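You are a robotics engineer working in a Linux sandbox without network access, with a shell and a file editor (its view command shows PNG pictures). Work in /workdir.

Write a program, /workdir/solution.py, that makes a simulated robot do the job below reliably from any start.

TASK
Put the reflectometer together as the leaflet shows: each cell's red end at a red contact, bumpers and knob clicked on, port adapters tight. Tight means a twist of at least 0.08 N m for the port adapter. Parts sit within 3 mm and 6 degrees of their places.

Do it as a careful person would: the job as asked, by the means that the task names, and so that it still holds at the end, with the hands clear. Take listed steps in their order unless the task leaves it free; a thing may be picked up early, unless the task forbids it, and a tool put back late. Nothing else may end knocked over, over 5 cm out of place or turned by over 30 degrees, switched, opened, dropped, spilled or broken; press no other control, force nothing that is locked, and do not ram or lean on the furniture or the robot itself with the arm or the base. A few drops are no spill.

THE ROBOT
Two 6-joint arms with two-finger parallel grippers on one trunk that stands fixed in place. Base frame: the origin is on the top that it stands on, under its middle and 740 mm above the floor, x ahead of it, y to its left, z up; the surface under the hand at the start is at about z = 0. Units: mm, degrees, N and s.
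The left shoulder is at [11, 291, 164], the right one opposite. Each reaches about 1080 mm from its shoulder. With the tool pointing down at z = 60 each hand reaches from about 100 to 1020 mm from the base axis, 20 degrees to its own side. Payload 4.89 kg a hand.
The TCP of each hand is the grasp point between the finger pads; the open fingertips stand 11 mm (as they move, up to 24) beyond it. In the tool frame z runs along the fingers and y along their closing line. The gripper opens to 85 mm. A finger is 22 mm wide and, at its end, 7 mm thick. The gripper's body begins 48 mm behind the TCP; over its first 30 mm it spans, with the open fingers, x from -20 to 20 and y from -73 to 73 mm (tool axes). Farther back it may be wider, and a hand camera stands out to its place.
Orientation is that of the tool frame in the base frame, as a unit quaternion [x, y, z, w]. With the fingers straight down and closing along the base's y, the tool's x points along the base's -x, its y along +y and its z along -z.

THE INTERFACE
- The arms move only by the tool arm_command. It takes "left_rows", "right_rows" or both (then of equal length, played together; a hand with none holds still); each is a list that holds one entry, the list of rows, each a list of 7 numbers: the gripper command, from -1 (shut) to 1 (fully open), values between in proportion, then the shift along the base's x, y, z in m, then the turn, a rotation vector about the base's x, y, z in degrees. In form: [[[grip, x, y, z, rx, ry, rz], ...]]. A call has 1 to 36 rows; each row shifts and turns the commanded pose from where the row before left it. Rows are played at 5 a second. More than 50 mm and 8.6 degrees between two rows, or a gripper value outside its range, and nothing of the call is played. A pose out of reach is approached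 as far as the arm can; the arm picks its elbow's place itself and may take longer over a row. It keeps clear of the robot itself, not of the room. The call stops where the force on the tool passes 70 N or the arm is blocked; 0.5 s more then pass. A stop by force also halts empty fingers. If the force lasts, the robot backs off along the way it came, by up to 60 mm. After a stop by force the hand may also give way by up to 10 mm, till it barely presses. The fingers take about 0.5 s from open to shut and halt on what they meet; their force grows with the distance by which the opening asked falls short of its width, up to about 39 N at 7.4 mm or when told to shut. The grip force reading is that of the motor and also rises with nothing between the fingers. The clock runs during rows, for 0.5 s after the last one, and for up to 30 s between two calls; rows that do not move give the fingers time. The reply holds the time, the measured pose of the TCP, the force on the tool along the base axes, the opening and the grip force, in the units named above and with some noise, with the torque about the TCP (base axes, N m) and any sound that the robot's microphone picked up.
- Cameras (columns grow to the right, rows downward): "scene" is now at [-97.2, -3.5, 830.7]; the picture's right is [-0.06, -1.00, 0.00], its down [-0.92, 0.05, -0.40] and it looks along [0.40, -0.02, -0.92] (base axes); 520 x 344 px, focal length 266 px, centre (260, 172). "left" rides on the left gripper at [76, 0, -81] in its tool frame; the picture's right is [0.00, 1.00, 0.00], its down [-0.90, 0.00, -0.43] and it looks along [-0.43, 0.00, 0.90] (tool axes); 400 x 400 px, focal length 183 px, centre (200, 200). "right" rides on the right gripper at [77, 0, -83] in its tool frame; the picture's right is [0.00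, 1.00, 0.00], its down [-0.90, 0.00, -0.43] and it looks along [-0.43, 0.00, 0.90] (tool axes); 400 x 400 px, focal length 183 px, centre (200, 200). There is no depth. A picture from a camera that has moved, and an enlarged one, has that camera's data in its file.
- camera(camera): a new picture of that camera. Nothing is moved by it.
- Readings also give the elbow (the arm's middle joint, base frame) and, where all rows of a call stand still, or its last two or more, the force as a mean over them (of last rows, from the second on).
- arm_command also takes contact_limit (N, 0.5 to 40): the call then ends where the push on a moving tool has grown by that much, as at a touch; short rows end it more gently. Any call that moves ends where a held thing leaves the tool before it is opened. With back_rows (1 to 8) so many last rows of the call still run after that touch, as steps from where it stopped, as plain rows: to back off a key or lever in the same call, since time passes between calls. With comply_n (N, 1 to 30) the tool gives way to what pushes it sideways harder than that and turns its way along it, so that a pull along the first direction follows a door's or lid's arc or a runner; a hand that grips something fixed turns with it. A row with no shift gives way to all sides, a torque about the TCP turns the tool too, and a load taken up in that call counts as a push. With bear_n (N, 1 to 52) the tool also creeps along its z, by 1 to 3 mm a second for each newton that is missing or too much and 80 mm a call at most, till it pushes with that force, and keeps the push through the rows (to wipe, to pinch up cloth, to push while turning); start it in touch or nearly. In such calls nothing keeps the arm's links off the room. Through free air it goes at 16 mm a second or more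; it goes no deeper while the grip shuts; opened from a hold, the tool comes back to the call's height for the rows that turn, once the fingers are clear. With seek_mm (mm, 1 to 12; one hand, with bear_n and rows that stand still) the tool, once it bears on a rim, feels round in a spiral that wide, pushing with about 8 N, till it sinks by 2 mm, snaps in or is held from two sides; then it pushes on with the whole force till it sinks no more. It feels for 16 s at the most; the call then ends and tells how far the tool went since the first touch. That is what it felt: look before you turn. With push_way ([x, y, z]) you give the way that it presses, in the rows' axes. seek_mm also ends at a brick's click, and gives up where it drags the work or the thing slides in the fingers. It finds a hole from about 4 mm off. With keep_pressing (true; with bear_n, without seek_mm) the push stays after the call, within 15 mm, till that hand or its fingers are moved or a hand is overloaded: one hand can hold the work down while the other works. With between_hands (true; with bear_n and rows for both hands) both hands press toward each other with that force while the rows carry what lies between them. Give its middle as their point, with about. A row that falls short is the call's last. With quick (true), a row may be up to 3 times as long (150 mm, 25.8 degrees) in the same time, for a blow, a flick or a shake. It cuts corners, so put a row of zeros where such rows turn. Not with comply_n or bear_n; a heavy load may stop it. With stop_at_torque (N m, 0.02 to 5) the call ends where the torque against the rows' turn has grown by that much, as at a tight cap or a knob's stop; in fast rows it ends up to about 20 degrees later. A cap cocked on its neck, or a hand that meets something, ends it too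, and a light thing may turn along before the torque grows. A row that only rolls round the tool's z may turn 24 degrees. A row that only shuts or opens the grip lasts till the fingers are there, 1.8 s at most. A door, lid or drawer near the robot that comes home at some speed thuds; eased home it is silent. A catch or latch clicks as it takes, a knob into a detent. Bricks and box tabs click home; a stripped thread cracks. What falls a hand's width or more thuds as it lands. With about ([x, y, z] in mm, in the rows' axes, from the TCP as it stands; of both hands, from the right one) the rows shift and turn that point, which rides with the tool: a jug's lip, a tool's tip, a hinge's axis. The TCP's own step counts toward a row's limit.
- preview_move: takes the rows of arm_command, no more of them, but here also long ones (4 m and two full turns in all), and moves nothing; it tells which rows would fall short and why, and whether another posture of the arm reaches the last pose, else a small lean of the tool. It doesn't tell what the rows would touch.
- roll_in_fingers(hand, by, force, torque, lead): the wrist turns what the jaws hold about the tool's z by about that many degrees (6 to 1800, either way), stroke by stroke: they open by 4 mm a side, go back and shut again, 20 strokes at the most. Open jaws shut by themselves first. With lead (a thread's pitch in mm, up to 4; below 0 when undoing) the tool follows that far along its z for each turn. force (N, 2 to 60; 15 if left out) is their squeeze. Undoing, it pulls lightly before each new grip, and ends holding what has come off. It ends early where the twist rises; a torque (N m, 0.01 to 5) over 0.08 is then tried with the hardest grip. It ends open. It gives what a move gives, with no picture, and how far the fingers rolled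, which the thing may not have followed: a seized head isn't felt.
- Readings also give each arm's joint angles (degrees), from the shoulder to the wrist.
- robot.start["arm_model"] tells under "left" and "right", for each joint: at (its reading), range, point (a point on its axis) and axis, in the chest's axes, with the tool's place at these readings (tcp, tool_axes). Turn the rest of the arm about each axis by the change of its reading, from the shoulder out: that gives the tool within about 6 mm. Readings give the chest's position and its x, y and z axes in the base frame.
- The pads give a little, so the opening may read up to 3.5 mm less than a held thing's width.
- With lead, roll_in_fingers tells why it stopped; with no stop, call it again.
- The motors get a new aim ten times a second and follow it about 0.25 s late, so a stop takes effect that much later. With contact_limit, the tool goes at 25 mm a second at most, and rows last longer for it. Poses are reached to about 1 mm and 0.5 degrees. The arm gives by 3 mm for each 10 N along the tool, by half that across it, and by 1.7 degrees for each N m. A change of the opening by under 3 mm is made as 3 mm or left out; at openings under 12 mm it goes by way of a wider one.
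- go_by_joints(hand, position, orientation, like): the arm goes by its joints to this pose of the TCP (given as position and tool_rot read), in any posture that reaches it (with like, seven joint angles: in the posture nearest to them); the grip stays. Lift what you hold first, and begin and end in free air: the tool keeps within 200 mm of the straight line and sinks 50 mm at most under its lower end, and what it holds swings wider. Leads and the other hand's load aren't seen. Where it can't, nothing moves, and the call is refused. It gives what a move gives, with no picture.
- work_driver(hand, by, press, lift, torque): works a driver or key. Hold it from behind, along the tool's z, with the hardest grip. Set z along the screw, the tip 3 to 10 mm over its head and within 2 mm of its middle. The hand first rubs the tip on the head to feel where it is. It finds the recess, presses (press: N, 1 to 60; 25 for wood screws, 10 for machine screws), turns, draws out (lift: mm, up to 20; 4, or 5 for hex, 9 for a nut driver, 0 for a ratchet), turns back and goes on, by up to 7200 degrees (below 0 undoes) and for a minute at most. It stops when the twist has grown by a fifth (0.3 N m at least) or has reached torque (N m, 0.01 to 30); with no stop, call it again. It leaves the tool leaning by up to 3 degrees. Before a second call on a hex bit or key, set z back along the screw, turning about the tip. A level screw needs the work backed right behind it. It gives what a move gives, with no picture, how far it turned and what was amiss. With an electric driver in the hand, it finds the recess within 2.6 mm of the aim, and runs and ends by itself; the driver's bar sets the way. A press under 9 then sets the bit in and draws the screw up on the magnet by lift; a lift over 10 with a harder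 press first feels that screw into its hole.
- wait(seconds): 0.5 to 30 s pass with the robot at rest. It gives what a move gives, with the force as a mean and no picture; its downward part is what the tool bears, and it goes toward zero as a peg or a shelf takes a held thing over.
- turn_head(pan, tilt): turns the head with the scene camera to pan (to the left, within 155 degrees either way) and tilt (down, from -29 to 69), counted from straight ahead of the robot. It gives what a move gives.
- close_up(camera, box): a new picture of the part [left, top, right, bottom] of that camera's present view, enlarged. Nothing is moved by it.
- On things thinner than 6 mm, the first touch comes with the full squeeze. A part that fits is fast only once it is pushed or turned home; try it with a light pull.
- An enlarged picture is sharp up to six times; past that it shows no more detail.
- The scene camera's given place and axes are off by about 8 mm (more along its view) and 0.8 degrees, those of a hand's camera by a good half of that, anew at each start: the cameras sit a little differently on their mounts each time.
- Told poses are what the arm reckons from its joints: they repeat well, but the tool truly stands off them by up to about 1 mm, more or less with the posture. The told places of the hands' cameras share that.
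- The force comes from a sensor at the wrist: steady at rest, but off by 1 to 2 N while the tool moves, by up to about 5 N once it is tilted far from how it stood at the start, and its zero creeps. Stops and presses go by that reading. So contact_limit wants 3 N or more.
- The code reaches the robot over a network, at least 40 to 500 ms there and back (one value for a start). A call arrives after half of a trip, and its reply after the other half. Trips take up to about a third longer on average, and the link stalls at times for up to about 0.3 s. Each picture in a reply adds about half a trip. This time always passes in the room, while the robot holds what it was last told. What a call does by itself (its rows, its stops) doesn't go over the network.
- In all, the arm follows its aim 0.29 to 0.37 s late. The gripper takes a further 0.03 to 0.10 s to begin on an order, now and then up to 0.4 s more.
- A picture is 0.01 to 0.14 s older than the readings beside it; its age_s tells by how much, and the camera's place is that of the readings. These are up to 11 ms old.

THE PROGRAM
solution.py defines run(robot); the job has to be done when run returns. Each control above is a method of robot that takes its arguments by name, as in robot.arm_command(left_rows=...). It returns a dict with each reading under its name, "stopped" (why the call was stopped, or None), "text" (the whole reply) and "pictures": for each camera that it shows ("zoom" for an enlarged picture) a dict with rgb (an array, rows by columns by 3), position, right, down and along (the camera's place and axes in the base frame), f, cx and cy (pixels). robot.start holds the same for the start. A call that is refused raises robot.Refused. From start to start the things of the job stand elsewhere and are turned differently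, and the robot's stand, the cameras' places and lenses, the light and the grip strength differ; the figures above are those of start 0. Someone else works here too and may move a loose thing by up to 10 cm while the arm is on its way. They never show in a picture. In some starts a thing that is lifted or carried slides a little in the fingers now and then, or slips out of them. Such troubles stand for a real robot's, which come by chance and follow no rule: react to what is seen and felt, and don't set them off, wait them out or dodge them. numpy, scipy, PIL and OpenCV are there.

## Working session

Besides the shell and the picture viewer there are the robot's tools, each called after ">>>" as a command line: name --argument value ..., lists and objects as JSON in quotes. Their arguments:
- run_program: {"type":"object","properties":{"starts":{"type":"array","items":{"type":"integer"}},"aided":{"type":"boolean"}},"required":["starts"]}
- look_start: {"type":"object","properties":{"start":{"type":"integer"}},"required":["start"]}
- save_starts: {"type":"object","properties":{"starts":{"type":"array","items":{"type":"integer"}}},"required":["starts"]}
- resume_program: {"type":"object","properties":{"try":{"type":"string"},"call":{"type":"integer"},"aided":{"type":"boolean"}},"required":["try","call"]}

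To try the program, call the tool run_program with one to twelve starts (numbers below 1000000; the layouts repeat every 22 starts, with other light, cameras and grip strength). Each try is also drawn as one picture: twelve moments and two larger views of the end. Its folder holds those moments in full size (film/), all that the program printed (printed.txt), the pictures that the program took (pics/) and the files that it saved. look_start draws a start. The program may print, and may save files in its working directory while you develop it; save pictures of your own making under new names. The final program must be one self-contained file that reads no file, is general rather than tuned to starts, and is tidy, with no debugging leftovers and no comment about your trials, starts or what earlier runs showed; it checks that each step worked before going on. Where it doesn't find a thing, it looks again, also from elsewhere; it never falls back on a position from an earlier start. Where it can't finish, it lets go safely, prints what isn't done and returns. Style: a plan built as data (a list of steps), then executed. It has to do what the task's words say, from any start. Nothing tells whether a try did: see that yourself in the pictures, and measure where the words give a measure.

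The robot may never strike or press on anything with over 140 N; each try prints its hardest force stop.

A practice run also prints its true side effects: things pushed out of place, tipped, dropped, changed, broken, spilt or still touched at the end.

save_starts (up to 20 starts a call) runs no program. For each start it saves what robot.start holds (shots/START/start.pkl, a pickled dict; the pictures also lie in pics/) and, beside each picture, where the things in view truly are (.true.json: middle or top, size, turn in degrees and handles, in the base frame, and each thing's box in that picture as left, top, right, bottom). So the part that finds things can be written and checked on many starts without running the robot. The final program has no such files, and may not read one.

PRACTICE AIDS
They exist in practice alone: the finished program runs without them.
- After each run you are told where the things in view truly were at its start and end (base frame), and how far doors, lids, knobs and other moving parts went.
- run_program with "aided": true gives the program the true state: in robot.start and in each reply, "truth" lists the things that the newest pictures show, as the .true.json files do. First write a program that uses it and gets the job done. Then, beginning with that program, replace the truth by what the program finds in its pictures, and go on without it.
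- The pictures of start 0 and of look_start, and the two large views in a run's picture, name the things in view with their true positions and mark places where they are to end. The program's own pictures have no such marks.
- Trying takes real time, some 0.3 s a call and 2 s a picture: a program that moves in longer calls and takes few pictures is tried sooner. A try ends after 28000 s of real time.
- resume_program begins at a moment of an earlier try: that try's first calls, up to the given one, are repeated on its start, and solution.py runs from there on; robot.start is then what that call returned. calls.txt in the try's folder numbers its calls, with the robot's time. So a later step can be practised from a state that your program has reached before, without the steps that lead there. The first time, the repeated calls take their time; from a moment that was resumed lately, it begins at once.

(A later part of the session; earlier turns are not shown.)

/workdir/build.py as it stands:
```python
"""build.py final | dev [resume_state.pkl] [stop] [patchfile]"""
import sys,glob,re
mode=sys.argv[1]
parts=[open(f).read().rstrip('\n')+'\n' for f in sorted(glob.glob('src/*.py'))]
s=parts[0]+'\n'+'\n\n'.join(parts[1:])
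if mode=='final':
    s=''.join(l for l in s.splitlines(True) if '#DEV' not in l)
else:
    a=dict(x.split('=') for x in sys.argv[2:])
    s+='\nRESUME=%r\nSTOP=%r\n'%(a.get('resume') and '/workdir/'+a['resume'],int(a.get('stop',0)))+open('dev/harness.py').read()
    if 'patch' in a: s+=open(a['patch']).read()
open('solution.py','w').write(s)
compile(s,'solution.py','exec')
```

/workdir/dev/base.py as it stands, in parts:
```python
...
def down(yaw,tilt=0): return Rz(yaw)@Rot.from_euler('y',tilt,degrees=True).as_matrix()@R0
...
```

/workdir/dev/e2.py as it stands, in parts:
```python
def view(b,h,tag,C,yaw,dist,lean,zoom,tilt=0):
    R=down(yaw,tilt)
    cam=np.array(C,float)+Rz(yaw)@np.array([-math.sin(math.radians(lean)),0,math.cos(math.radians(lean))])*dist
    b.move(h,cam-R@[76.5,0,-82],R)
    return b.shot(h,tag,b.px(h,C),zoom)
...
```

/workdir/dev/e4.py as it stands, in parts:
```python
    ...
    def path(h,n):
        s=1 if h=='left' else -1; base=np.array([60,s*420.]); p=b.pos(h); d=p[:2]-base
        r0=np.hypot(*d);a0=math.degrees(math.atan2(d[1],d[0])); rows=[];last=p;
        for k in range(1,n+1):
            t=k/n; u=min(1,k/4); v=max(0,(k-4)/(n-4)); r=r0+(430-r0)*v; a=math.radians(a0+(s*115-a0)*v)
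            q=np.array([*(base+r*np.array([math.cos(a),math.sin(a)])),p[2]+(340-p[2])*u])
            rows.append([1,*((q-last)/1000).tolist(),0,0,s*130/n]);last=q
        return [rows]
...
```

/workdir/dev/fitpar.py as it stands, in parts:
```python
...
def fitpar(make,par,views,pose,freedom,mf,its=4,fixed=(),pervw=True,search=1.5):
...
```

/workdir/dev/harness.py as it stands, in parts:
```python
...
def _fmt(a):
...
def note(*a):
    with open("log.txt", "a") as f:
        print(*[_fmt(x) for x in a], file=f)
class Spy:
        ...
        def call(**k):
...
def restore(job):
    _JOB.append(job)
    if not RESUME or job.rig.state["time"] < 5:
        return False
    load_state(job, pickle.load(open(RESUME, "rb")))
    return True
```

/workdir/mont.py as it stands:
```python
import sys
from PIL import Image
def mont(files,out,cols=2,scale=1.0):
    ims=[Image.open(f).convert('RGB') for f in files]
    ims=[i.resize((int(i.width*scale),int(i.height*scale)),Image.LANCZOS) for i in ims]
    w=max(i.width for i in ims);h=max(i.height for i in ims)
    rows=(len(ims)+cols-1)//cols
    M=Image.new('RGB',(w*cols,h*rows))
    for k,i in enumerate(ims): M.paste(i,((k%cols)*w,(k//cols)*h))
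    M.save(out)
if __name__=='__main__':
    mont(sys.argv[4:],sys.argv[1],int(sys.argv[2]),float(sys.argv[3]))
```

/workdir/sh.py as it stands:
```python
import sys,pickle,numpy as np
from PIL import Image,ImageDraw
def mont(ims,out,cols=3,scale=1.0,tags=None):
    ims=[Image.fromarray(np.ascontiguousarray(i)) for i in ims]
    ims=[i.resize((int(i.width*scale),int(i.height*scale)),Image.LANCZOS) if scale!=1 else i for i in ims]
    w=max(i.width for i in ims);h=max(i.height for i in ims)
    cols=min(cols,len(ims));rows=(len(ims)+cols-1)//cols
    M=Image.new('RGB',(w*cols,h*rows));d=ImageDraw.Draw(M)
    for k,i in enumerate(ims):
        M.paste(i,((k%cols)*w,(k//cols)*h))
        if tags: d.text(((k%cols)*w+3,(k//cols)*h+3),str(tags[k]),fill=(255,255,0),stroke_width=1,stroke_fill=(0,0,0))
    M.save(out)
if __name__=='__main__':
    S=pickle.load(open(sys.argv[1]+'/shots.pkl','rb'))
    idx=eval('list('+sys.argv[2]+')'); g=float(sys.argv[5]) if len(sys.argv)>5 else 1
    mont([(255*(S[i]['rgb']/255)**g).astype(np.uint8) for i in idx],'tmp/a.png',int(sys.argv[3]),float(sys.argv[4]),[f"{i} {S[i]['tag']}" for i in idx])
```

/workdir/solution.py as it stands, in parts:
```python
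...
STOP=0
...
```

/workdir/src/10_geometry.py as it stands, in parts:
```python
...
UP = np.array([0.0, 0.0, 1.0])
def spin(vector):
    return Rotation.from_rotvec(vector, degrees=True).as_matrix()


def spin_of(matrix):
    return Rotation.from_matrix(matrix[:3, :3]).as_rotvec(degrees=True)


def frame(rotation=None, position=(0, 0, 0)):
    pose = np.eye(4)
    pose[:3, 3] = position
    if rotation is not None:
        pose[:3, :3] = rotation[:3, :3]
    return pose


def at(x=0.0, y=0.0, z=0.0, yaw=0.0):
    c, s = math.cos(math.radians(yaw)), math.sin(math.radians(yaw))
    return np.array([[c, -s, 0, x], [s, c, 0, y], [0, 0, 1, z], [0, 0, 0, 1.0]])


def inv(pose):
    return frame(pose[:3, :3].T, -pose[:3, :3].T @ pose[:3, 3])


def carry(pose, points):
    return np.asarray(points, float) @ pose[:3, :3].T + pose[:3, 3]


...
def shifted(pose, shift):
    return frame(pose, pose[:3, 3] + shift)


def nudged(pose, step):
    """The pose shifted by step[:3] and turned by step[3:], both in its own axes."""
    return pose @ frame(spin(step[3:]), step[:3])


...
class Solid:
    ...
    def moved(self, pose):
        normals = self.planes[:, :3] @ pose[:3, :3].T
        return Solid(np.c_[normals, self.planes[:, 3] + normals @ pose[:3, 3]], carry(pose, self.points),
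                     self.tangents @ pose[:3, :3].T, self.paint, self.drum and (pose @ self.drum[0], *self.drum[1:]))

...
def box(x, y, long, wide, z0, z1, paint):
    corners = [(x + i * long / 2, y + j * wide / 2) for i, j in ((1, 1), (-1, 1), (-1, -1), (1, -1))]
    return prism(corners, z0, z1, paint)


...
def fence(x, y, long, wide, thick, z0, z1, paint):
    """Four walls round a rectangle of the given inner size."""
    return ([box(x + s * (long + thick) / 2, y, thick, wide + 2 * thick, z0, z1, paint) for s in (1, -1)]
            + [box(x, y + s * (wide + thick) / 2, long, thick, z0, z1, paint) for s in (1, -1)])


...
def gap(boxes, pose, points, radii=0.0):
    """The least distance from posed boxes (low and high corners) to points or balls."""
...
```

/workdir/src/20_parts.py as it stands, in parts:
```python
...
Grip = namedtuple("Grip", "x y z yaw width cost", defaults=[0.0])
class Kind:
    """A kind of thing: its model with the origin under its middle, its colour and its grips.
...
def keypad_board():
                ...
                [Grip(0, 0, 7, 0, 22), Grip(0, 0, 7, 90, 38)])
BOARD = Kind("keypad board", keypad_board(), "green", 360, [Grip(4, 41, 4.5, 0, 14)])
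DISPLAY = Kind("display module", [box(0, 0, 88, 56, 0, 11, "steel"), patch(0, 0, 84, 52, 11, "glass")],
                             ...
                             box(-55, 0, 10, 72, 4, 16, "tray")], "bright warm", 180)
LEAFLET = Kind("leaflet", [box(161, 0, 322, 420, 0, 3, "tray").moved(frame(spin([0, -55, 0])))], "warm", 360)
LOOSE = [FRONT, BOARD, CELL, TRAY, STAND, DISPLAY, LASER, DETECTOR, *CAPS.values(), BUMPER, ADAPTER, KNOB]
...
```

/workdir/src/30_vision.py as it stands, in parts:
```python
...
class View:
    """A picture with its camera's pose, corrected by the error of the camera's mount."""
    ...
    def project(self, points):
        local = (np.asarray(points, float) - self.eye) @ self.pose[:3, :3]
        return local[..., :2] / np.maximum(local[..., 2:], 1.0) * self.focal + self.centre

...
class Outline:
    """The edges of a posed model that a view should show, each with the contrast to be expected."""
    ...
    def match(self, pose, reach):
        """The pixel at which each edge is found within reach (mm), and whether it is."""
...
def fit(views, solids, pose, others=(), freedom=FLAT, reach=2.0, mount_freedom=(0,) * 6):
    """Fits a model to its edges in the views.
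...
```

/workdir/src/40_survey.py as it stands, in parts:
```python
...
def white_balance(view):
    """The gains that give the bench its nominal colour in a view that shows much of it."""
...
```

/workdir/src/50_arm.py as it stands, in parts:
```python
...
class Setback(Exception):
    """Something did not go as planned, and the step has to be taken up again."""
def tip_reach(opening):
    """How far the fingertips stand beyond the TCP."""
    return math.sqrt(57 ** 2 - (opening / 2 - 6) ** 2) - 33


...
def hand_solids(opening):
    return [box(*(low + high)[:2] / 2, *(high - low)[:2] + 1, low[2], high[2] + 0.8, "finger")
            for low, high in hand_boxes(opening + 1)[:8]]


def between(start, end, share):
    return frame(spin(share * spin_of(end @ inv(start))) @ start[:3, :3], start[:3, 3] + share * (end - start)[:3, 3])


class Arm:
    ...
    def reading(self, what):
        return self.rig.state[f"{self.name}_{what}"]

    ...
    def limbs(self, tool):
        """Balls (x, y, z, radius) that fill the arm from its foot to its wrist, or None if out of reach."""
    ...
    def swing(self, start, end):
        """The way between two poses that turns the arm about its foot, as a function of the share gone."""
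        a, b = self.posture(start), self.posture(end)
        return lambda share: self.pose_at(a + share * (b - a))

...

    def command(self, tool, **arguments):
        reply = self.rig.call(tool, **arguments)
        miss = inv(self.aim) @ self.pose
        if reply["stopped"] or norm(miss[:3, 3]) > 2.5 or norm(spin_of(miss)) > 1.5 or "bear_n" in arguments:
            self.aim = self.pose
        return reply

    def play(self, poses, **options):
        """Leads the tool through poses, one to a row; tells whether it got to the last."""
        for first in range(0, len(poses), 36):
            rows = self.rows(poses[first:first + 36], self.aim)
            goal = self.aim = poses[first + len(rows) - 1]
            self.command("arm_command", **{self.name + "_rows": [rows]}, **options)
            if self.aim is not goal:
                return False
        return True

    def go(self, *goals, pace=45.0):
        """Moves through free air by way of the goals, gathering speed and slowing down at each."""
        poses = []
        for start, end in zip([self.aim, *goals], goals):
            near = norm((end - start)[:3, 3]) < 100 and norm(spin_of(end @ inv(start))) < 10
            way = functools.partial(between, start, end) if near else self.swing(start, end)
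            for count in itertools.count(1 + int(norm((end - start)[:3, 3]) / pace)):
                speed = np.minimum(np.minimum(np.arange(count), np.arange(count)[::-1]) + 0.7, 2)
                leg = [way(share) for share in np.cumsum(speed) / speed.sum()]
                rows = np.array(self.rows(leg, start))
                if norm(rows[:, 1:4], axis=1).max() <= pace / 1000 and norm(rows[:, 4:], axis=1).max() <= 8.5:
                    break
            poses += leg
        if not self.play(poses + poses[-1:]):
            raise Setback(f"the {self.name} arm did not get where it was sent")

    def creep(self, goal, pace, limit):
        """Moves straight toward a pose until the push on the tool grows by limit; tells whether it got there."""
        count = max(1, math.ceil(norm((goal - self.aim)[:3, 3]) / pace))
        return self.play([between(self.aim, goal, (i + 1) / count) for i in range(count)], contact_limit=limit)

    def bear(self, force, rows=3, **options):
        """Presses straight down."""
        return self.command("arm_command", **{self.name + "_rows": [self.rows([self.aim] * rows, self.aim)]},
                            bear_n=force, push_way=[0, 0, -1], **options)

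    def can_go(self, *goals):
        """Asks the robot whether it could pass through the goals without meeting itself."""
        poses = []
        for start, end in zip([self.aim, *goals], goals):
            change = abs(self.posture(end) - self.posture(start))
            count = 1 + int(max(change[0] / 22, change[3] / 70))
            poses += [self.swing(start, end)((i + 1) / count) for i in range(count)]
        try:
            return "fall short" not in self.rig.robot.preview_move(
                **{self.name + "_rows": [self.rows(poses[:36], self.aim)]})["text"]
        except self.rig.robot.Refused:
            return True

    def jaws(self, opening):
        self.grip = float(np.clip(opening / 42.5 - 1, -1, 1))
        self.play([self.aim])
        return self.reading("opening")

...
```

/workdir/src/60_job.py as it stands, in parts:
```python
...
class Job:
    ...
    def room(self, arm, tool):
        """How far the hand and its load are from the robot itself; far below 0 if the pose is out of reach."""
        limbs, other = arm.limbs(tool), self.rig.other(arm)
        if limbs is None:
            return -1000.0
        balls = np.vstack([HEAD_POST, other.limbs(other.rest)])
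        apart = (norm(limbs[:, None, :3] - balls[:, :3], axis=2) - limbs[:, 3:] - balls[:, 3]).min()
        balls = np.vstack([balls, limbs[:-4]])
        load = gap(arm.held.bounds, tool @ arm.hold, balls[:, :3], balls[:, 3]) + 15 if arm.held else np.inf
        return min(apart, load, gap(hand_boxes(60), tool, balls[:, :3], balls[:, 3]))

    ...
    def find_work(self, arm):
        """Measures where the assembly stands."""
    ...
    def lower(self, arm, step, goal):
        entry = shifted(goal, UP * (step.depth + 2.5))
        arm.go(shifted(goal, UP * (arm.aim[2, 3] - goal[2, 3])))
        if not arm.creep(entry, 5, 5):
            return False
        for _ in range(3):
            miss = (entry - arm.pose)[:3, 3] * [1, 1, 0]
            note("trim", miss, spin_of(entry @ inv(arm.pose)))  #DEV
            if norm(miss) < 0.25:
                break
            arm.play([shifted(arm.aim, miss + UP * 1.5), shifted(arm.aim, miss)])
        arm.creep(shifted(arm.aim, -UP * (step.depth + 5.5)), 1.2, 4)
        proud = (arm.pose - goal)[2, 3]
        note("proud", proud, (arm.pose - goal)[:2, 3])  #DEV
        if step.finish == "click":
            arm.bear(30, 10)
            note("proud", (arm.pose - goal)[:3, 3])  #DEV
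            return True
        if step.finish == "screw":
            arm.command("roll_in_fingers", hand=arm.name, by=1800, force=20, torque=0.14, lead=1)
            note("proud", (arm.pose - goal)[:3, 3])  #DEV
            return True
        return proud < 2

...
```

View /workdir/tmp/m.png

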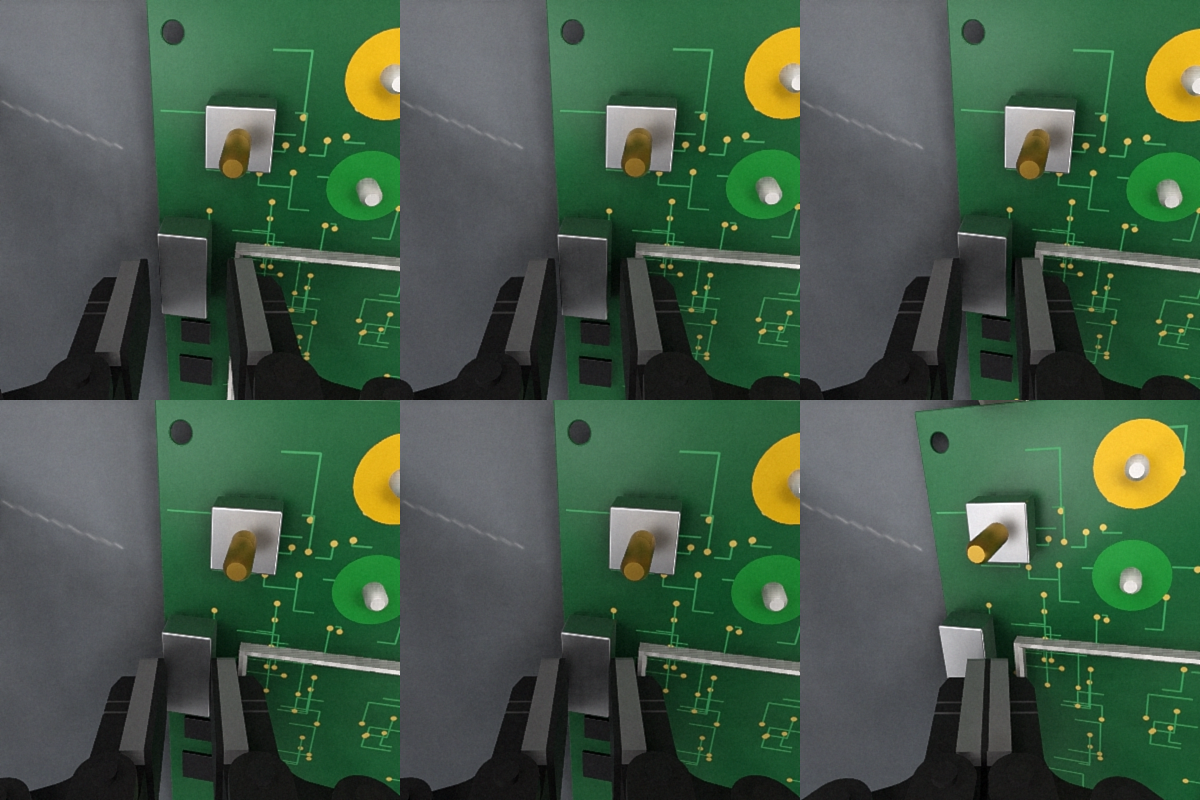

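```bash
cd /workdir; cat > dev/snap.py <<'E'
def snap(arm, name, box=None):
    if box: p = arm.rig.call("close_up", camera=arm.name, box=box)["pictures"]["zoom"]
    else: p = arm.rig.call("camera", camera=arm.name)["pictures"][arm.name]
    cv2.imwrite(name + ".png", np.asarray(p["rgb"])[..., ::-1])
    pickle.dump(dict(p, mount=arm.mount, gain=arm.gain, tool=arm.pose, opening=arm.reading("opening")), open(name + ".pkl", "wb"))
E
cat dev/snap.py >> dev/harness.py
cat > tmp/p1.py <<'E'
def run(robot):
    robot = Spy(robot)
    job = Job(robot)
    restore(job)
    arm = job.rig.arms[0]
    arm.aim = arm.pose
    arm.grip = 23/42.5-1
    home = arm.aim
    up = shifted(home, UP*50)
    side = shifted(up, [30, -5, 0]) 
    arm.go(up)
    spot = frame(home, (570, 290, 40))
    arm.go(shifted(spot, UP*50), spot)
    for o in (0, 14, 24, 40, 60, 84):
        arm.jaws(o)
        snap(arm, "o%d" % o)
        arm.creep(frame(home, (570, 290, tip_reach(o)+4)), 5, 4)
        arm.creep(frame(home, (570, 290, 0)), 0.6, 3)
        note("opening", o, "model", tip_reach(o), arm.pose)
        if o == 0: note(job.rig.state["text"])
        arm.bear(3, 5)
        arm.bear(10, 5)
        note(job.rig.state["text"][-400:])
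        arm.go(spot)
E
python3 build.py dev patch=tmp/p1.py resume=runs/008_start24/state_06.pkl
```

```text
(no output)
```

>>> resume_program --try "008_start24" --call 120

```text
start 24: the program crashed; ended at 242 s after 11 calls; force stops 0; side effects: none; picture: runs/010_start24/film.png
truly, at the start (base frame, mm): back shell middle [263.0, 20.0, 22.0], turned -80.0 degrees; banded cell middle [284.0, -128.0, 9.0], turned -93.0 degrees; banded cell middle [175.0, -140.0, 9.0], turned 136.0 degrees; banded cell middle [299.0, -331.0, 9.0], turned 151.0 degrees; laser module middle [474.0, -372.0, 9.0], turned 102.0 degrees; detector module middle [328.0, -439.0, 9.0], turned 158.0 degrees; keypad board middle [503.0, 325.0, 29.0], turned -145.0 degrees; display module middle [370.0, -183.0, 6.0], turned 93.0 degrees; green key cap middle [394.0, -301.0, 10.0], turned 94.0 degrees; yellow key cap middle [453.0, -145.0, 10.0], turned 46.0 degrees; red key cap middle [463.0, -305.0, 10.0], turned -137.0 degrees; front shell middle [221.0, 282.0, 14.0], turned 1.0 degrees; jog knob middle [449.0, -255.0, 7.0], turned 106.0 degrees; port adapter middle [454.0, -193.0, 10.0], turned -93.0 degrees; port adapter middle [357.0, -352.0, 10.0], turned -116.0 degrees; corner bumper middle [395.0, 140.0, 8.0], turned -92.0 degrees
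truly, at the end (base frame, mm): back shell middle [263.0, 21.0, 22.0], turned -80.0 degrees; banded cell middle [250.0, 86.0, 12.0], turned -80.0 degrees; banded cell middle [257.0, 54.0, 12.0], turned 100.0 degrees; banded cell middle [262.0, 23.0, 12.0], turned -80.0 degrees; laser module middle [269.0, -12.0, 12.0], turned 101.0 degrees; detector module middle [276.0, -49.0, 12.0], turned -80.0 degrees; keypad board middle [503.0, 325.0, 29.0], turned -145.0 degrees; front shell middle [221.0, 282.0, 14.0], turned 1.0 degrees; jog knob middle [449.0, -255.0, 7.0], turned 106.0 degrees; corner bumper middle [395.0, 140.0, 8.0], turned -92.0 degrees; corner bumper middle [396.0, 51.0, 8.0], turned -102.0 degrees; board rest middle [456.0, 304.0, 8.0], turned -120.0 degrees; leaflet middle [609.0, -9.0, 133.0], turned -91.0 degrees
Traceback (most recent call last):
  File "solution.py", line 1495, in run
    arm.go(spot)
    ~~~~~~^^^^^^
  File "solution.py", line 841, in go
    raise Setback(f"the {self.name} arm did not get where it was sent")
<run_path>.Setback: the right arm did not get where it was sent
```

```bash
cd /workdir; cut -c1-700 runs/010_start24/log.txt | grep -v '^left\|^chest\|^head\|^right_el\|^right_joint' | head -120
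```

```text
    #3 t230/5 r 3  [524.4, 289.7, 93.6] F [-0.1, 0.5, -0.6] Tz -0.01 o 23.00 0.00  
    #4 t232/7 r 5  [569.4, 290.1, 39.5] F [-0.1, 0.5, 0.4] Tz 0.01 o 22.60 0.00  
    #5 t233/9 r 1  [569.4, 290.1, 39.4] F [-0.1, 0.9, 1.0] Tz 0.00 o 0.00 20.80  
    #7 t234/11 r 3 {'contact_limit': 4} [569.5, 289.4, 27.5] F [-0.5, 0.9, 0.7] Tz 0.00 o 0.00 20.50  {'the right forearm leant on something, up to 4 N': ''}
    #8 t237/15 r 36 {'contact_limit': 3} [569.5, 290.4, 23.7] F [0.3, 0.8, -0.1] Tz 0.01 o 0.00 21.10 stopped in row 11 (right hand): the force on the tool changed by as much as was asked; the commanded pose now lies on the row's line, as far along as the tool got {'the right forearm leant on something, up to 4 N': ''}
opening 0 model 23.68 <569.50 290.40 23.70 y35.64 t179.89>
time: 237.2
right_position: [569.5, 290.4, 23.7]
right_tool_rot: [-0.306, 0.952, 0.001, 0.0]
right_wrist_force: [0.3, 0.8, -0.1]
right_wrist_torque: [-0.12, 0.04, 0.01]
right_opening: 0.0
right_finger_force: 21.1
right joints allow a turn about the tool's z of: [160.0, -180.0]
the right forearm leant on something, up to 4 N
stopped in row 11 (right hand): the force on the tool changed by as much as was asked; the commanded pose now lies on the row's line, as far along as the tool got
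    #9 t239/17 r 5 {'bear_n': 3} [569.4, 290.3, 23.7] F [0.8, 0.7, -0.1] Tz 0.02 o 0.00 20.90  
    #10 t241/20 r 5 {'bear_n': 10} [569.3, 290.3, 23.6] F [-1.6, -1.6, 10.7] Tz 0.00 o 0.00 20.50  
 -1.49, 9.13]
right_wrist_torque: [-0.16, 0.11, 0.0]
right_opening: 0.0
right_finger_force: 20.5
right joints allow a turn about the tool's z of: [160.0, -180.0]
    #11 t242/22 r 2  [570.2, 290.3, 35.2] F [-0.3, 0.6, -0.3] Tz 0.00 o 0.00 20.90  
```

```bash
cd /workdir; cat > tmp/p1.py <<'E'
def run(robot):
    robot = Spy(robot)
    job = Job(robot)
    restore(job)
    arm = job.rig.arms[0]
    arm.aim = arm.pose
    arm.grip = 23/42.5-1
    B=[110,110,290,290]
    for o in (19, 15.5, 12, 8): arm.jaws(o)
    snap(arm, "a0", [165,180,235,250])
    arm.play([shifted(arm.aim, UP*k) for k in (1,2,3,3)])
    snap(arm, "a1", B)
    arm.play([shifted(arm.aim, UP*k) for k in (1,2,3,3)])
    snap(arm, "a2", B)
    job.rig.call("wait", seconds=2); note(job.rig.state["text"])
    arm.jaws(4.5)
    snap(arm, "a3", B)
    job.rig.call("wait", seconds=2)
    snap(arm, "a4", [165,180,235,250])
    arm.jaws(0)
    snap(arm, "a5", B)
E
python3 build.py dev patch=tmp/p1.py resume=runs/008_start24/state_06.pkl
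```

```text
(no output)
```

>>> resume_program --try "008_start24" --call 120

```text
start 24: the program ran to its end; ended at 244 s after 18 calls; force stops 0; side effects: meter board is still touched; picture: runs/011_start24/film.png
truly, at the start (base frame, mm): back shell middle [263.0, 20.0, 22.0], turned -80.0 degrees; banded cell middle [284.0, -128.0, 9.0], turned -93.0 degrees; banded cell middle [175.0, -140.0, 9.0], turned 136.0 degrees; banded cell middle [299.0, -331.0, 9.0], turned 151.0 degrees; laser module middle [474.0, -372.0, 9.0], turned 102.0 degrees; detector module middle [328.0, -439.0, 9.0], turned 158.0 degrees; keypad board middle [503.0, 325.0, 29.0], turned -145.0 degrees; display module middle [370.0, -183.0, 6.0], turned 93.0 degrees; green key cap middle [394.0, -301.0, 10.0], turned 94.0 degrees; yellow key cap middle [453.0, -145.0, 10.0], turned 46.0 degrees; red key cap middle [463.0, -305.0, 10.0], turned -137.0 degrees; front shell middle [221.0, 282.0, 14.0], turned 1.0 degrees; jog knob middle [449.0, -255.0, 7.0], turned 106.0 degrees; port adapter middle [454.0, -193.0, 10.0], turned -93.0 degrees; port adapter middle [357.0, -352.0, 10.0], turned -116.0 degrees; corner bumper middle [395.0, 140.0, 8.0], turned -92.0 degrees
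truly, at the end (base frame, mm): back shell middle [263.0, 21.0, 22.0], turned -80.0 degrees; banded cell middle [250.0, 86.0, 12.0], turned -80.0 degrees; banded cell middle [257.0, 54.0, 12.0], turned 100.0 degrees; banded cell middle [262.0, 23.0, 12.0], turned -80.0 degrees; laser module middle [269.0, -12.0, 12.0], turned 101.0 degrees; detector module middle [276.0, -49.0, 12.0], turned -80.0 degrees; keypad board middle [506.0, 324.0, 36.0], turned -145.0 degrees; front shell middle [221.0, 282.0, 14.0], turned 1.0 degrees; corner bumper middle [395.0, 140.0, 8.0], turned -92.0 degrees; corner bumper middle [396.0, 51.0, 8.0], turned -102.0 degrees; board rest middle [456.0, 304.0, 8.0], turned -120.0 degrees; leaflet middle [604.0, -10.0, 133.0], turned -90.0 degrees
```

```bash
cd /workdir; cut -c1-400 runs/011_start24/log.txt | grep -v '^left\|^chest\|^head\|^right_el\|^right_joint' | head -120;  python3 mont.py tmp/m.png 3 1 runs/011_start24/a?.png
```

```text
    #3 t230/5 r 1  [524.7, 289.6, 43.6] F [0.0, 0.5, 0.3] Tz 0.00 o 18.70 0.00  
    #4 t231/7 r 1  [524.7, 289.6, 43.6] F [0.2, 0.6, 0.3] Tz 0.00 o 16.00 0.10  
    #5 t232/8 r 1  [524.7, 289.6, 43.6] F [-0.3, 0.5, 0.4] Tz 0.00 o 14.00 7.00  
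    #6 t233/9 r 1  [524.7, 289.6, 43.7] F [0.0, 0.6, 0.5] Tz 0.00 o 13.70 20.40  
    #8 t235/12 r 4  [524.5, 289.6, 46.1] F [0.0, 1.2, -0.7] Tz -0.01 o 13.70 20.50  
    #10 t237/15 r 4  [524.9, 289.4, 49.4] F [0.0, 0.6, -1.2] Tz -0.01 o 13.70 20.30  
time: 239.5
right_position: [524.9, 289.4, 49.3]
right_tool_rot: [-0.307, 0.952, 0.0, 0.0]
right_wrist_force: [-0.3, 1.0, -0.9]
right_mean force: [-0.09, 0.64, -1.08]
right_wrist_torque: [-0.17, -0.07, -0.02]
right_opening: 13.7
right_finger_force: 21.0
    #13 t240/21 r 1  [524.9, 289.4, 49.3] F [-0.2, 0.6, -0.9] Tz -0.01 o 13.70 20.40  
    #17 t244/26 r 1  [524.9, 289.4, 49.3] F [0.2, 0.7, -1.4] Tz -0.02 o 13.70 20.10  
```

View /workdir/tmp/m.png

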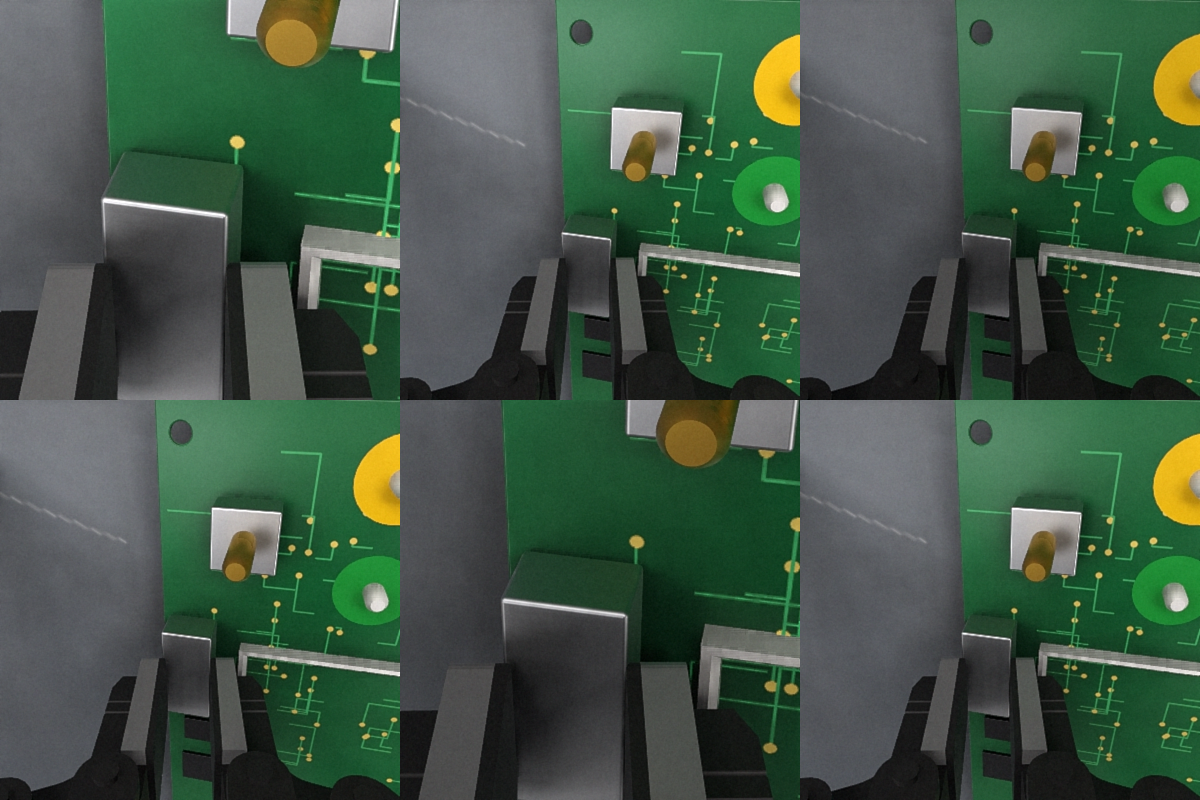

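```bash
cd /workdir; cat dev/fitpar.py; cat tmp/t5.py | head -40; cat > dev/off.py <<'E'
"""offline helpers"""
import sys, pickle, glob, os
sys.path.insert(0,'/workdir')
import numpy as np, cv2
src=''.join(open(f).read()+'\n\n' for f in sorted(glob.glob('/workdir/src/*.py')))
exec(compile(src,'allsrc','exec'))
open('/workdir/tmp/allsrc.py','w').write(src)
RESUME=None; STOP=0
exec(open('/workdir/dev/harness.py').read())
def note(*a): print(*[_fmt(x) for x in a])
_show=show
def show(*a): pass
def load(f):
    d=pickle.load(open(f,'rb'))
    if d['rgb'].ndim<3: d['rgb']=cv2.imdecode(d['rgb'],1)
    if 'mount' in d:
        v=View(d,d['mount'],d['gain'] if d['gain'] is not None else 1.0); v.robot=[(hand_solids(d['opening']),d['tool'])]
    else:
        v=View(d,np.eye(4)); v=View(d,np.eye(4),white_balance(v))
    return v,d
def overlay(view, solids, pose, others=(), k=2):
    im = (255 * (np.clip(view.rgb, 0, 255) / 255) ** .8).astype(np.uint8)
    im = cv2.resize(im,None,fx=k,fy=k,interpolation=cv2.INTER_CUBIC)
    o = Outline(view, solids, pose, others)
    if len(o.points):
        px = view.project(carry(pose, o.points)); t, f = o.match(pose, .6)
        ok = f & (norm(t - px, axis=1) < 1.6 * np.maximum(.7, .25 * o.scale))
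        for p, a in zip((px+.5)*k-.5, ok):
            cv2.circle(im, tuple(np.round(p * 8).astype(int)), 8, (0, 255, 0) if a else (255, 0, 255), -1, cv2.LINE_AA, 3)
    return im
def save(ims,cols=3,out='/workdir/tmp/m.png'):
    h=max(i.shape[0] for i in ims); w=max(i.shape[1] for i in ims); cols=min(cols,len(ims))
    M=np.zeros((h*-(-len(ims)//cols),w*cols,3),np.uint8)
    for n,i in enumerate(ims): M[n//cols*h:n//cols*h+i.shape[0],n%cols*w:n%cols*w+i.shape[1]]=i
    cv2.imwrite(out,M[...,::-1])
E
```

```text
import sys,pickle,time
sys.path.insert(0,'.')
for f in ('00_head','10_geometry','20_parts','30_vision','40_survey'): exec(open(f'src/{f}.py').read())
from sh import mont
np.set_printoptions(precision=2,suppress=True,linewidth=200)
def draw(view,solids,pose,others=(),k=2,g=.8):
    im=cv2.resize((255*(np.clip(view.rgb,0,255)/255)**g).astype(np.uint8),None,fx=k,fy=k,interpolation=cv2.INTER_CUBIC)
    o=Outline(view,solids,pose,others)
    if len(o.points)==0: return im
    px=view.project(carry(pose,o.points)); t,f=o.match(pose,.6)
    ok=f&(norm(t-px,axis=1)<1.6*np.maximum(.7,.25*o.scale))
    for p,a in zip(px,ok): cv2.circle(im,tuple(np.round(((p+.5)*k-.5)*8).astype(int)),8,(0,255,0) if a else (255,0,255),-1,cv2.LINE_AA,3)
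    return im
def fitpar(make,par,views,pose,freedom,mf,its=4,fixed=(),pervw=True,search=1.5):
    par=dict(par);keys=[k for k in par if k not in fixed]
    for it in range(its):
        r=fit(views,make(par),pose,(),freedom,mount_freedom=mf);pose=r.pose
        rows=[];ms=[];ws=[]
        alt=[make({**par,k:par[k]+1e-4}) for k in keys];sol=make(par)
        for v in views:
            o=Outline(v,sol,pose,())
            if not len(o.points): continue
            t,f=o.match(pose,search if it<its/2 else .7);m,J=edge_equations(o,pose,t)
            eye=carry(inv(pose),v.eye);D=[]
            for a in alt:
                P=np.vstack([s.edges(eye)[0] for s in a]);d=(P[o.index]-o.points)/1e-4
                d[norm(d,axis=1)>5]=0
                D.append(np.sum(d@pose[:3,:3].T*J[:,:3],1))
            rows.append(np.c_[J,np.array(D).T]);ms.append(m);ws.append(f*o.strength*np.minimum(o.scale,4)**2)
        J=np.vstack(rows)*np.r_[freedom,mf,[1.5]*len(keys)];m=np.concatenate(ms);w0=np.concatenate(ws);x=np.zeros(J.shape[1])
        for lim in (1,.7,.5,.3,.3):
            w=w0/(1+((m-J@x)/lim)**2)**2
            H=J.T@(J*w[:,None])+np.eye(J.shape[1]);x=np.linalg.solve(H,J.T@(w*m))
        x=x*np.r_[freedom,mf,[1.5]*len(keys)];sd=np.sqrt(np.diag(np.linalg.inv(H)))[12:]*1.5
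        for k,d in zip(keys,x[12:]): par[k]+=d
        pose=nudged(pose,x[:6]);mount=r.mount@frame(spin(x[9:12]),x[6:9])
        if any(mf):
            for v in views: v.set_mount(mount)
    print('support',round(r.support,2),r.edges,'pose',pose[:3,3],round(yaw_of(pose),2),round(tilt_of(pose),2),'mount',mount[:3,3],spin_of(mount))
    print(', '.join(f'{k}={par[k]:.2f}'+('?' if s>.25 else '') for k,s in zip(keys,sd)))
    return par,pose,mount
__name__='x'
exec(open('tmp/t3.py').read())
ims=[];tags=[]
for s in (1,24,26,5,6,29,8,31):
    S=pickle.load(open(f'runs/007_start{s}/shots.pkl','rb'));m=mosaic(S);v=View(m,np.eye(4));v=View(m,np.eye(4),white_balance(v))
    x,y=np.meshgrid(np.arange(900,-70,-3.5),np.arange(680,-680,-3.5),indexing='ij')
    rgb=sample(cv2.GaussianBlur(v.rgb,(0,0),2),v.project(np.stack([x,y,0*x],-1)))
    w=(rgb[...,0]-rgb[...,2])/(rgb.max(2)+1)
    ims.append(cv2.applyColorMap(np.clip((w+.2)/.35*255,0,255).astype(np.uint8),cv2.COLORMAP_JET)[...,::-1]);tags.append(s)
mont(ims,'tmp/a.png',4,1,tags)
```

```bash
cd /workdir; sed -n '/^def fitpar/,$p' dev/fitpar.py >> dev/off.py; echo "np.set_printoptions(precision=2,suppress=True,linewidth=200)" >> dev/off.py
cat > tmp/t6.py <<'E'
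exec(open('/workdir/dev/off.py').read())
v,d=load('runs/008_start24/rec/0118.pkl')
pose=at(503.81,324.91,16,-144.3)
def make(p):
    s=keypad_board()
    s[1:5]=fence(p['fx'],p['fy'],p['fl'],p['fw'],p['ft'],2,p['fh'],'white')
    s[7]=box(p['cx'],p['cy'],30,14,2,p['ch'],'chrome')
    return s
par=dict(fx=-32,fy=-4,fl=88.8,fw=56.8,ft=2.4,fh=5,cx=7,cy=41,ch=12)
par,pose,_=fitpar(make,par,[v],pose,(3,3,3,2,2,2),(0,)*6,6)
v2,d2=load('runs/011_start24/a2.pkl'); v3,_=load('runs/011_start24/a4.pkl')
best=None
for t in (-4,-8):
  p=nudged(shifted(pose,UP*7),[0,0,0,t,0,0])
  r=fit([v2,v3],make(par),p,(),(5,5,5,5,5,5),3)
  r=fit([v2,v3],make(par),r.pose,(),(5,5,5,5,5,5),2)
  note(r.pose,r.support)
par,p2,_=fitpar(make,par,[v2,v3],r.pose,(3,3,3,2,2,2),(0,)*6,6,fixed=('fx','fy','fl','fw'))
save([overlay(v,make(par),pose,k=1),overlay(v2,make(par),p2,k=1),overlay(v3,make(par),p2,k=1)])
E
python3 tmp/t6.py
```

```text
support 0.64 775 pose [503.82 324.92  15.35] -144.26 0.35 mount [ 3.04 -0.97  8.  ] [ 0.23  0.34 -0.15]
fx=-32.29?, fy=-6.51?, fl=91.59?, fw=56.62?, ft=2.34?, fh=4.61?, cx=8.31?, cy=42.27?, ch=11.19?
<503.58 326.21 25.00 y-145.30 t12.95> 0.54
<503.59 326.22 24.99 y-145.30 t12.95> 0.54
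support 0.64 341 pose [503.34 326.    23.55] -145.66 13.58 mount [ 3.04 -0.97  8.  ] [ 0.23  0.34 -0.15]
ft=2.85?, fh=6.09?, cx=9.57?, cy=44.01?, ch=9.92?
```

View /workdir/tmp/m.png

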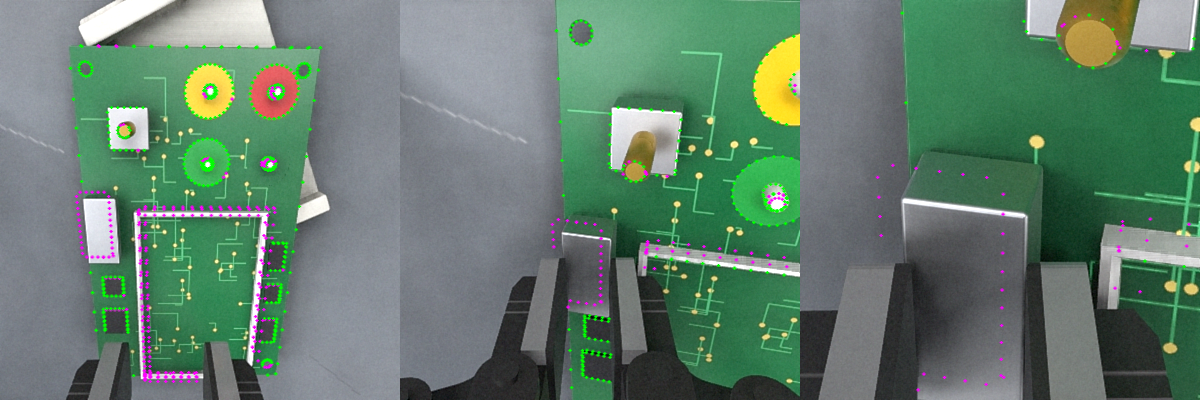

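```bash
cd /workdir; sed -i 's/np.sum(d@pose\[:3,:3\].T\*J\[:,:3\],1)/np.sum(d*J[:,:3],1)/' dev/off.py; python3 tmp/t6.py
```

```text
support 0.88 782 pose [503.8  324.92  15.35] -144.27 0.27 mount [ 3.04 -0.97  8.  ] [ 0.23  0.34 -0.15]
fx=-32.36?, fy=-3.95, fl=88.22?, fw=56.61?, ft=2.66, fh=4.85?, cx=6.99?, cy=41.00?, ch=11.32?
<503.38 326.08 23.30 y-145.61 t13.32> 0.81
<503.38 326.08 23.29 y-145.61 t13.31> 0.81
support 0.8 303 pose [503.36 326.09  23.29] -145.63 13.38 mount [ 3.04 -0.97  8.  ] [ 0.23  0.34 -0.15]
ft=3.01, fh=3.99, cx=6.83?, cy=40.97?, ch=11.74?
```

```bash
cd /workdir; python3 - <<'E'
import re
def sub(f,a,b):
    s=open(f).read(); assert s.count(a)==1,(f,a,s.count(a)); open(f,'w').write(s.replace(a,b))
sub('src/20_parts.py','[Grip(4, 41, 4.5, 0, 14)]','[Grip(7, 41, 4, 90, 30)]')
s=open('src/50_arm.py').read()
a=s.index('    def command(self'); b=s.index('    def can_go(')
s=s[:a]+'''    def play(self, poses, **options):
        """Leads the tool through poses, one to a row; tells whether it got to the last."""
        for first in range(0, len(poses), 36):
            rows = self.rows(poses[first:first + 36], self.aim)
            stopped = self.rig.call("arm_command", **{self.name + "_rows": [rows]}, **options)["stopped"]
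            self.aim = poses[first + len(rows) - 1]
            if stopped or norm((self.aim - self.pose)[:3, 3]) > 25:
                self.aim = self.pose
                return False
        return True

    def path(self, start, end, pace):
        """Poses, one to a row, that gather speed and slow down again between two poses."""
        near = norm((end - start)[:3, 3]) < 100 and norm(spin_of(end @ inv(start))) < 10
        way = functools.partial(between, start, end) if near else self.swing(start, end)
        rows = np.array(self.rows([way(i / 12) for i in range(1, 13)], start))
        length = 12.6 * max(1000 * norm(rows[:, 1:4], axis=1).max(), 5.5 * norm(rows[:, 4:], axis=1).max())
        for count in itertools.count(1):
            speed = np.minimum(12 * np.minimum(np.arange(count), np.arange(count)[::-1]) + 5, pace)
            if speed.sum() >= length:
                return [way(share) for share in np.cumsum(speed) / speed.sum()]

    def go(self, *goals, pace=45.0):
        """Moves through free air by way of the goals."""
        for _ in range(3):
            poses = [pose for ends in zip([self.aim, *goals], goals) for pose in self.path(*ends, pace)]
            if not self.play(poses + poses[-1:]):
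                break
            miss = inv(self.aim) @ self.pose
            if norm(miss[:3, 3]) < 2.5 and norm(spin_of(miss)) < 1.5:
                self.aim = between(self.aim, self.pose, 0.2)
                return
            self.aim, goals = self.pose, goals[-1:]
        raise Setback(f"the {self.name} arm did not get where it was sent")

    def creep(self, goal, pace, limit):
        """Moves straight toward a pose until the push on the tool grows by limit; tells whether it got there."""
        count = max(1, math.ceil(norm((goal - self.aim)[:3, 3]) / pace))
        return self.play([between(self.aim, goal, (i + 1) / count) for i in range(count)], contact_limit=limit)

    def yielding(self, tool, **arguments):
        """Makes a call in which the arm goes its own way, and reckons where that has left its aim."""
        reply = self.rig.call(tool, **arguments)
        self.aim = shifted(self.pose, -0.35 * UP * max(0, self.reading("wrist_force")[2]))
        return reply

    def bear(self, force, rows=3, **options):
        """Presses straight down."""
        return self.yielding("arm_command", **{self.name + "_rows": [self.rows([self.aim] * rows, self.aim)]},
                             bear_n=force, push_way=[0, 0, -1], **options)

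'''+s[b:]
open('src/50_arm.py','w').write(s)
sub('src/60_job.py','arm.command("roll_in_fingers"','arm.yielding("roll_in_fingers"')
sub('src/60_job.py','''        balls = np.vstack([balls, limbs[:-4]])
''','''        if self.leaflet:
            apart = min(apart, gap(LEAFLET_FACE, self.leaflet.pose @ LEAFLET_SLOPE, limbs[:, :3], limbs[:, 3]) - 15)
        balls = np.vstack([balls, limbs[:-4]])
''')
sub('src/20_parts.py','''LEAFLET = Kind("leaflet", [box(161, 0, 322, 420, 0, 3, "tray").moved(frame(spin([0, -55, 0])))], "warm", 360)''','''LEAFLET_SLOPE, LEAFLET_FACE = frame(spin([0, -55, 0])), np.array([[(0, -210, 0), (322, 210, 3)]])
LEAFLET = Kind("leaflet", [box(161, 0, 322, 420, 0, 3, "tray").moved(LEAFLET_SLOPE)], "warm", 360)''')
E
cat > dev/ed.py <<'E'
def sub(f,a,b):
    f=[g for g in __import__('glob').glob('/workdir/src/*.py') if f in g][0] if '/' not in f else f
    s=open(f).read(); assert s.count(a)==1,(f,a,s.count(a)); open(f,'w').write(s.replace(a,b))
def between_marks(f,a,b,new):
    f=[g for g in __import__('glob').glob('/workdir/src/*.py') if f in g][0] if '/' not in f else f
    s=open(f).read(); assert s.count(a)==1,(a,s.count(a)); i=s.index(a); j=s.index(b,i) if b else len(s); open(f,'w').write(s[:i]+new+s[j:])
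E
python3 build.py dev resume=runs/008_start24/state_06.pkl
```

```text
(no output)
```

>>> resume_program --try "008_start24" --call 115

```text
start 24: the program crashed; ended at 248 s after 20 calls; force stops 0; side effects: none; picture: runs/012_start24/film.png
truly, at the start (base frame, mm): back shell middle [263.0, 20.0, 22.0], turned -80.0 degrees; banded cell middle [284.0, -128.0, 9.0], turned -93.0 degrees; banded cell middle [175.0, -140.0, 9.0], turned 136.0 degrees; banded cell middle [299.0, -331.0, 9.0], turned 151.0 degrees; laser module middle [474.0, -372.0, 9.0], turned 102.0 degrees; detector module middle [328.0, -439.0, 9.0], turned 158.0 degrees; keypad board middle [503.0, 325.0, 29.0], turned -145.0 degrees; display module middle [370.0, -183.0, 6.0], turned 93.0 degrees; green key cap middle [394.0, -301.0, 10.0], turned 94.0 degrees; yellow key cap middle [453.0, -145.0, 10.0], turned 46.0 degrees; red key cap middle [463.0, -305.0, 10.0], turned -137.0 degrees; front shell middle [221.0, 282.0, 14.0], turned 1.0 degrees; jog knob middle [449.0, -255.0, 7.0], turned 106.0 degrees; port adapter middle [454.0, -193.0, 10.0], turned -93.0 degrees; port adapter middle [357.0, -352.0, 10.0], turned -116.0 degrees; corner bumper middle [395.0, 140.0, 8.0], turned -92.0 degrees
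truly, at the end (base frame, mm): back shell middle [263.0, 21.0, 22.0], turned -80.0 degrees; keypad board middle [263.0, 21.0, 37.0], turned -79.0 degrees; display module middle [370.0, -183.0, 6.0], turned 93.0 degrees; yellow key cap middle [453.0, -145.0, 10.0], turned 46.0 degrees; front shell middle [221.0, 282.0, 14.0], turned 1.0 degrees; jog knob middle [449.0, -255.0, 7.0], turned 106.0 degrees; port adapter middle [454.0, -193.0, 10.0], turned -93.0 degrees; corner bumper middle [395.0, 140.0, 8.0], turned -92.0 degrees; corner bumper middle [396.0, 51.0, 8.0], turned -102.0 degrees; corner bumper middle [473.0, 6.0, 8.0], turned -91.0 degrees; corner bumper middle [406.0, -54.0, 8.0], turned -17.0 degrees; cell rest middle [274.0, -214.0, 8.0], turned -96.0 degrees; leaflet middle [604.0, -10.0, 133.0], turned -90.0 degrees; board rest middle [456.0, 304.0, 8.0], turned -120.0 degrees
Traceback (most recent call last):
  File "solution.py", line 1382, in run
    job.perform(step)
    ~~~~~~~~~~~^^^^^^
  File "solution.py", line 1370, in perform
    self.inspect(pick.arm, step, self.let_go(pick.arm))
    ~~~~~~~~~~~~^^^^^^^^^^^^^^^^^^^^^^^^^^^^^^^^^^^^^^^
  File "solution.py", line 1353, in inspect
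    self.find_work(arm)
    ~~~~~~~~~~~~~~^^^^^
  File "solution.py", line 1305, in find_work
    raise Setback("the assembly is not where it was")
<run_path>.Setback: the assembly is not where it was
```

```bash
cd /workdir; cat > lg <<'E'
#!/bin/bash
# lg run [from-pattern] [n]
d=$(ls -d /workdir/runs/$1* | head -1)
grep -v 'candidate\|shown fit\|preview every' $d/log.txt | sed -e 's/ the force on the tool changed by as much as was asked.*got/ TOUCH/; s/; the commanded pose is now the measured one//; s/stopped in row/row/; s/(\(left\|right\) hand)://' -e "s/{'contact_limit': \([0-9.]*\)}/lim\1/; s/, / /g" | sed -n "/${2:-.}/,\$p" | cut -c1-${W:-200} | head -${3:-200}
E
chmod +x lg; ./lg 012
```

```text
=== step 6 keypad board call 2
pick keypad board <500.61 326.83 14.58 y-144.27 t1.10> right grip(7,41,y90,w30) 0 True 9.16 [47.70 836.74 41.47 -101.96 -0.01 0.01] room 64.49
    #4 t223/186 r 16  [518.1 298.8 117.9] F [-0.3 -0.1 0.0] Tz 0.00 o 38.60 0.00  
sighted keypad board <503.89 324.81 15.61 y-144.31 t0.31> 0.92 off [3.28 -2.02 1.03]
    #6 t226/190 r 5  [521.4 287.8 83.7] F [-0.3 0.3 1.0] Tz 0.00 o 38.60 0.20  
    #7 t229/192 r 9 lim5 [521.5 287.7 42.8] F [-0.3 0.3 0.3] Tz 0.00 o 38.60 0.10  
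    #8 t230/193 r 1  [521.6 287.8 42.9] F [-0.1 0.5 0.5] Tz -0.01 o 30.00 26.40  
delivery cost 7.58
    #9 t235/198 r 19  [303.5 22.0 85.3] F [0.5 1.7 -0.7] Tz -0.01 o 30.00 26.00  
in hand keypad board 0.88 825 tool axes [0.25 -0.01 0.07] [0.33 0.29 -0.25]
work <263.04 20.75 0.14 y-79.08 t0.03> 0.96 86
    #12 t237/201 r 2  [303.6 22.1 85.1] F [-0.2 1.3 -1.0] Tz 0.00 o 30.00 26.20  
    #13 t238/203 r 5 lim5 [303.4 21.4 61.3] F [0.0 0.8 -0.6] Tz 0.00 o 30.00 25.90  
trim [0.62 -0.21 0.00] [-0.10 -0.04 -0.12]
    #14 t240/204 r 2  [304.2 21.5 61.6] F [-0.1 0.9 -0.5] Tz 0.00 o 30.00 25.60  
trim [-0.18 -0.31 -0.00] [-0.10 -0.04 -0.12]
    #15 t241/205 r 2  [304.1 21.5 61.3] F [-0.3 0.7 -1.2] Tz 0.01 o 30.00 25.90  
trim [-0.08 -0.31 0.00] [-0.10 -0.04 -0.12]
    #16 t242/206 r 2  [304.2 20.8 61.8] F [0.2 0.5 -1.0] Tz 0.01 o 30.00 25.60  
    #17 t245/210 r 11 lim4 [304.4 21.0 51.4] F [-0.1 0.5 1.2] Tz 0.00 o 30.00 26.30 row 11  TOUCH 
proud -0.48 [0.38 -0.19]
    #18 t246/212 r 1  [304.3 21.0 51.4] F [-0.2 0.3 0.3] Tz -0.01 o 37.10 0.00  
    #19 t248/213 r 5  [304.2 20.9 83.3] F [0.0 1.3 -0.4] Tz -0.01 o 37.10 0.00  
work <263.27 20.82 0.00 y-79.05 t0.06> 0.32 1469
```

```bash
cd /workdir; python3 - <<'E'
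exec(open('dev/ed.py').read())
sub('60','''        self.find_work(arm)
        kind, view''','''        self.loose.append(thing)
        self.find_work(arm)
        self.loose.remove(thing)
        kind, view''')
E
python3 build.py dev resume=runs/008_start24/state_06.pkl
```

```text
(no output)
```

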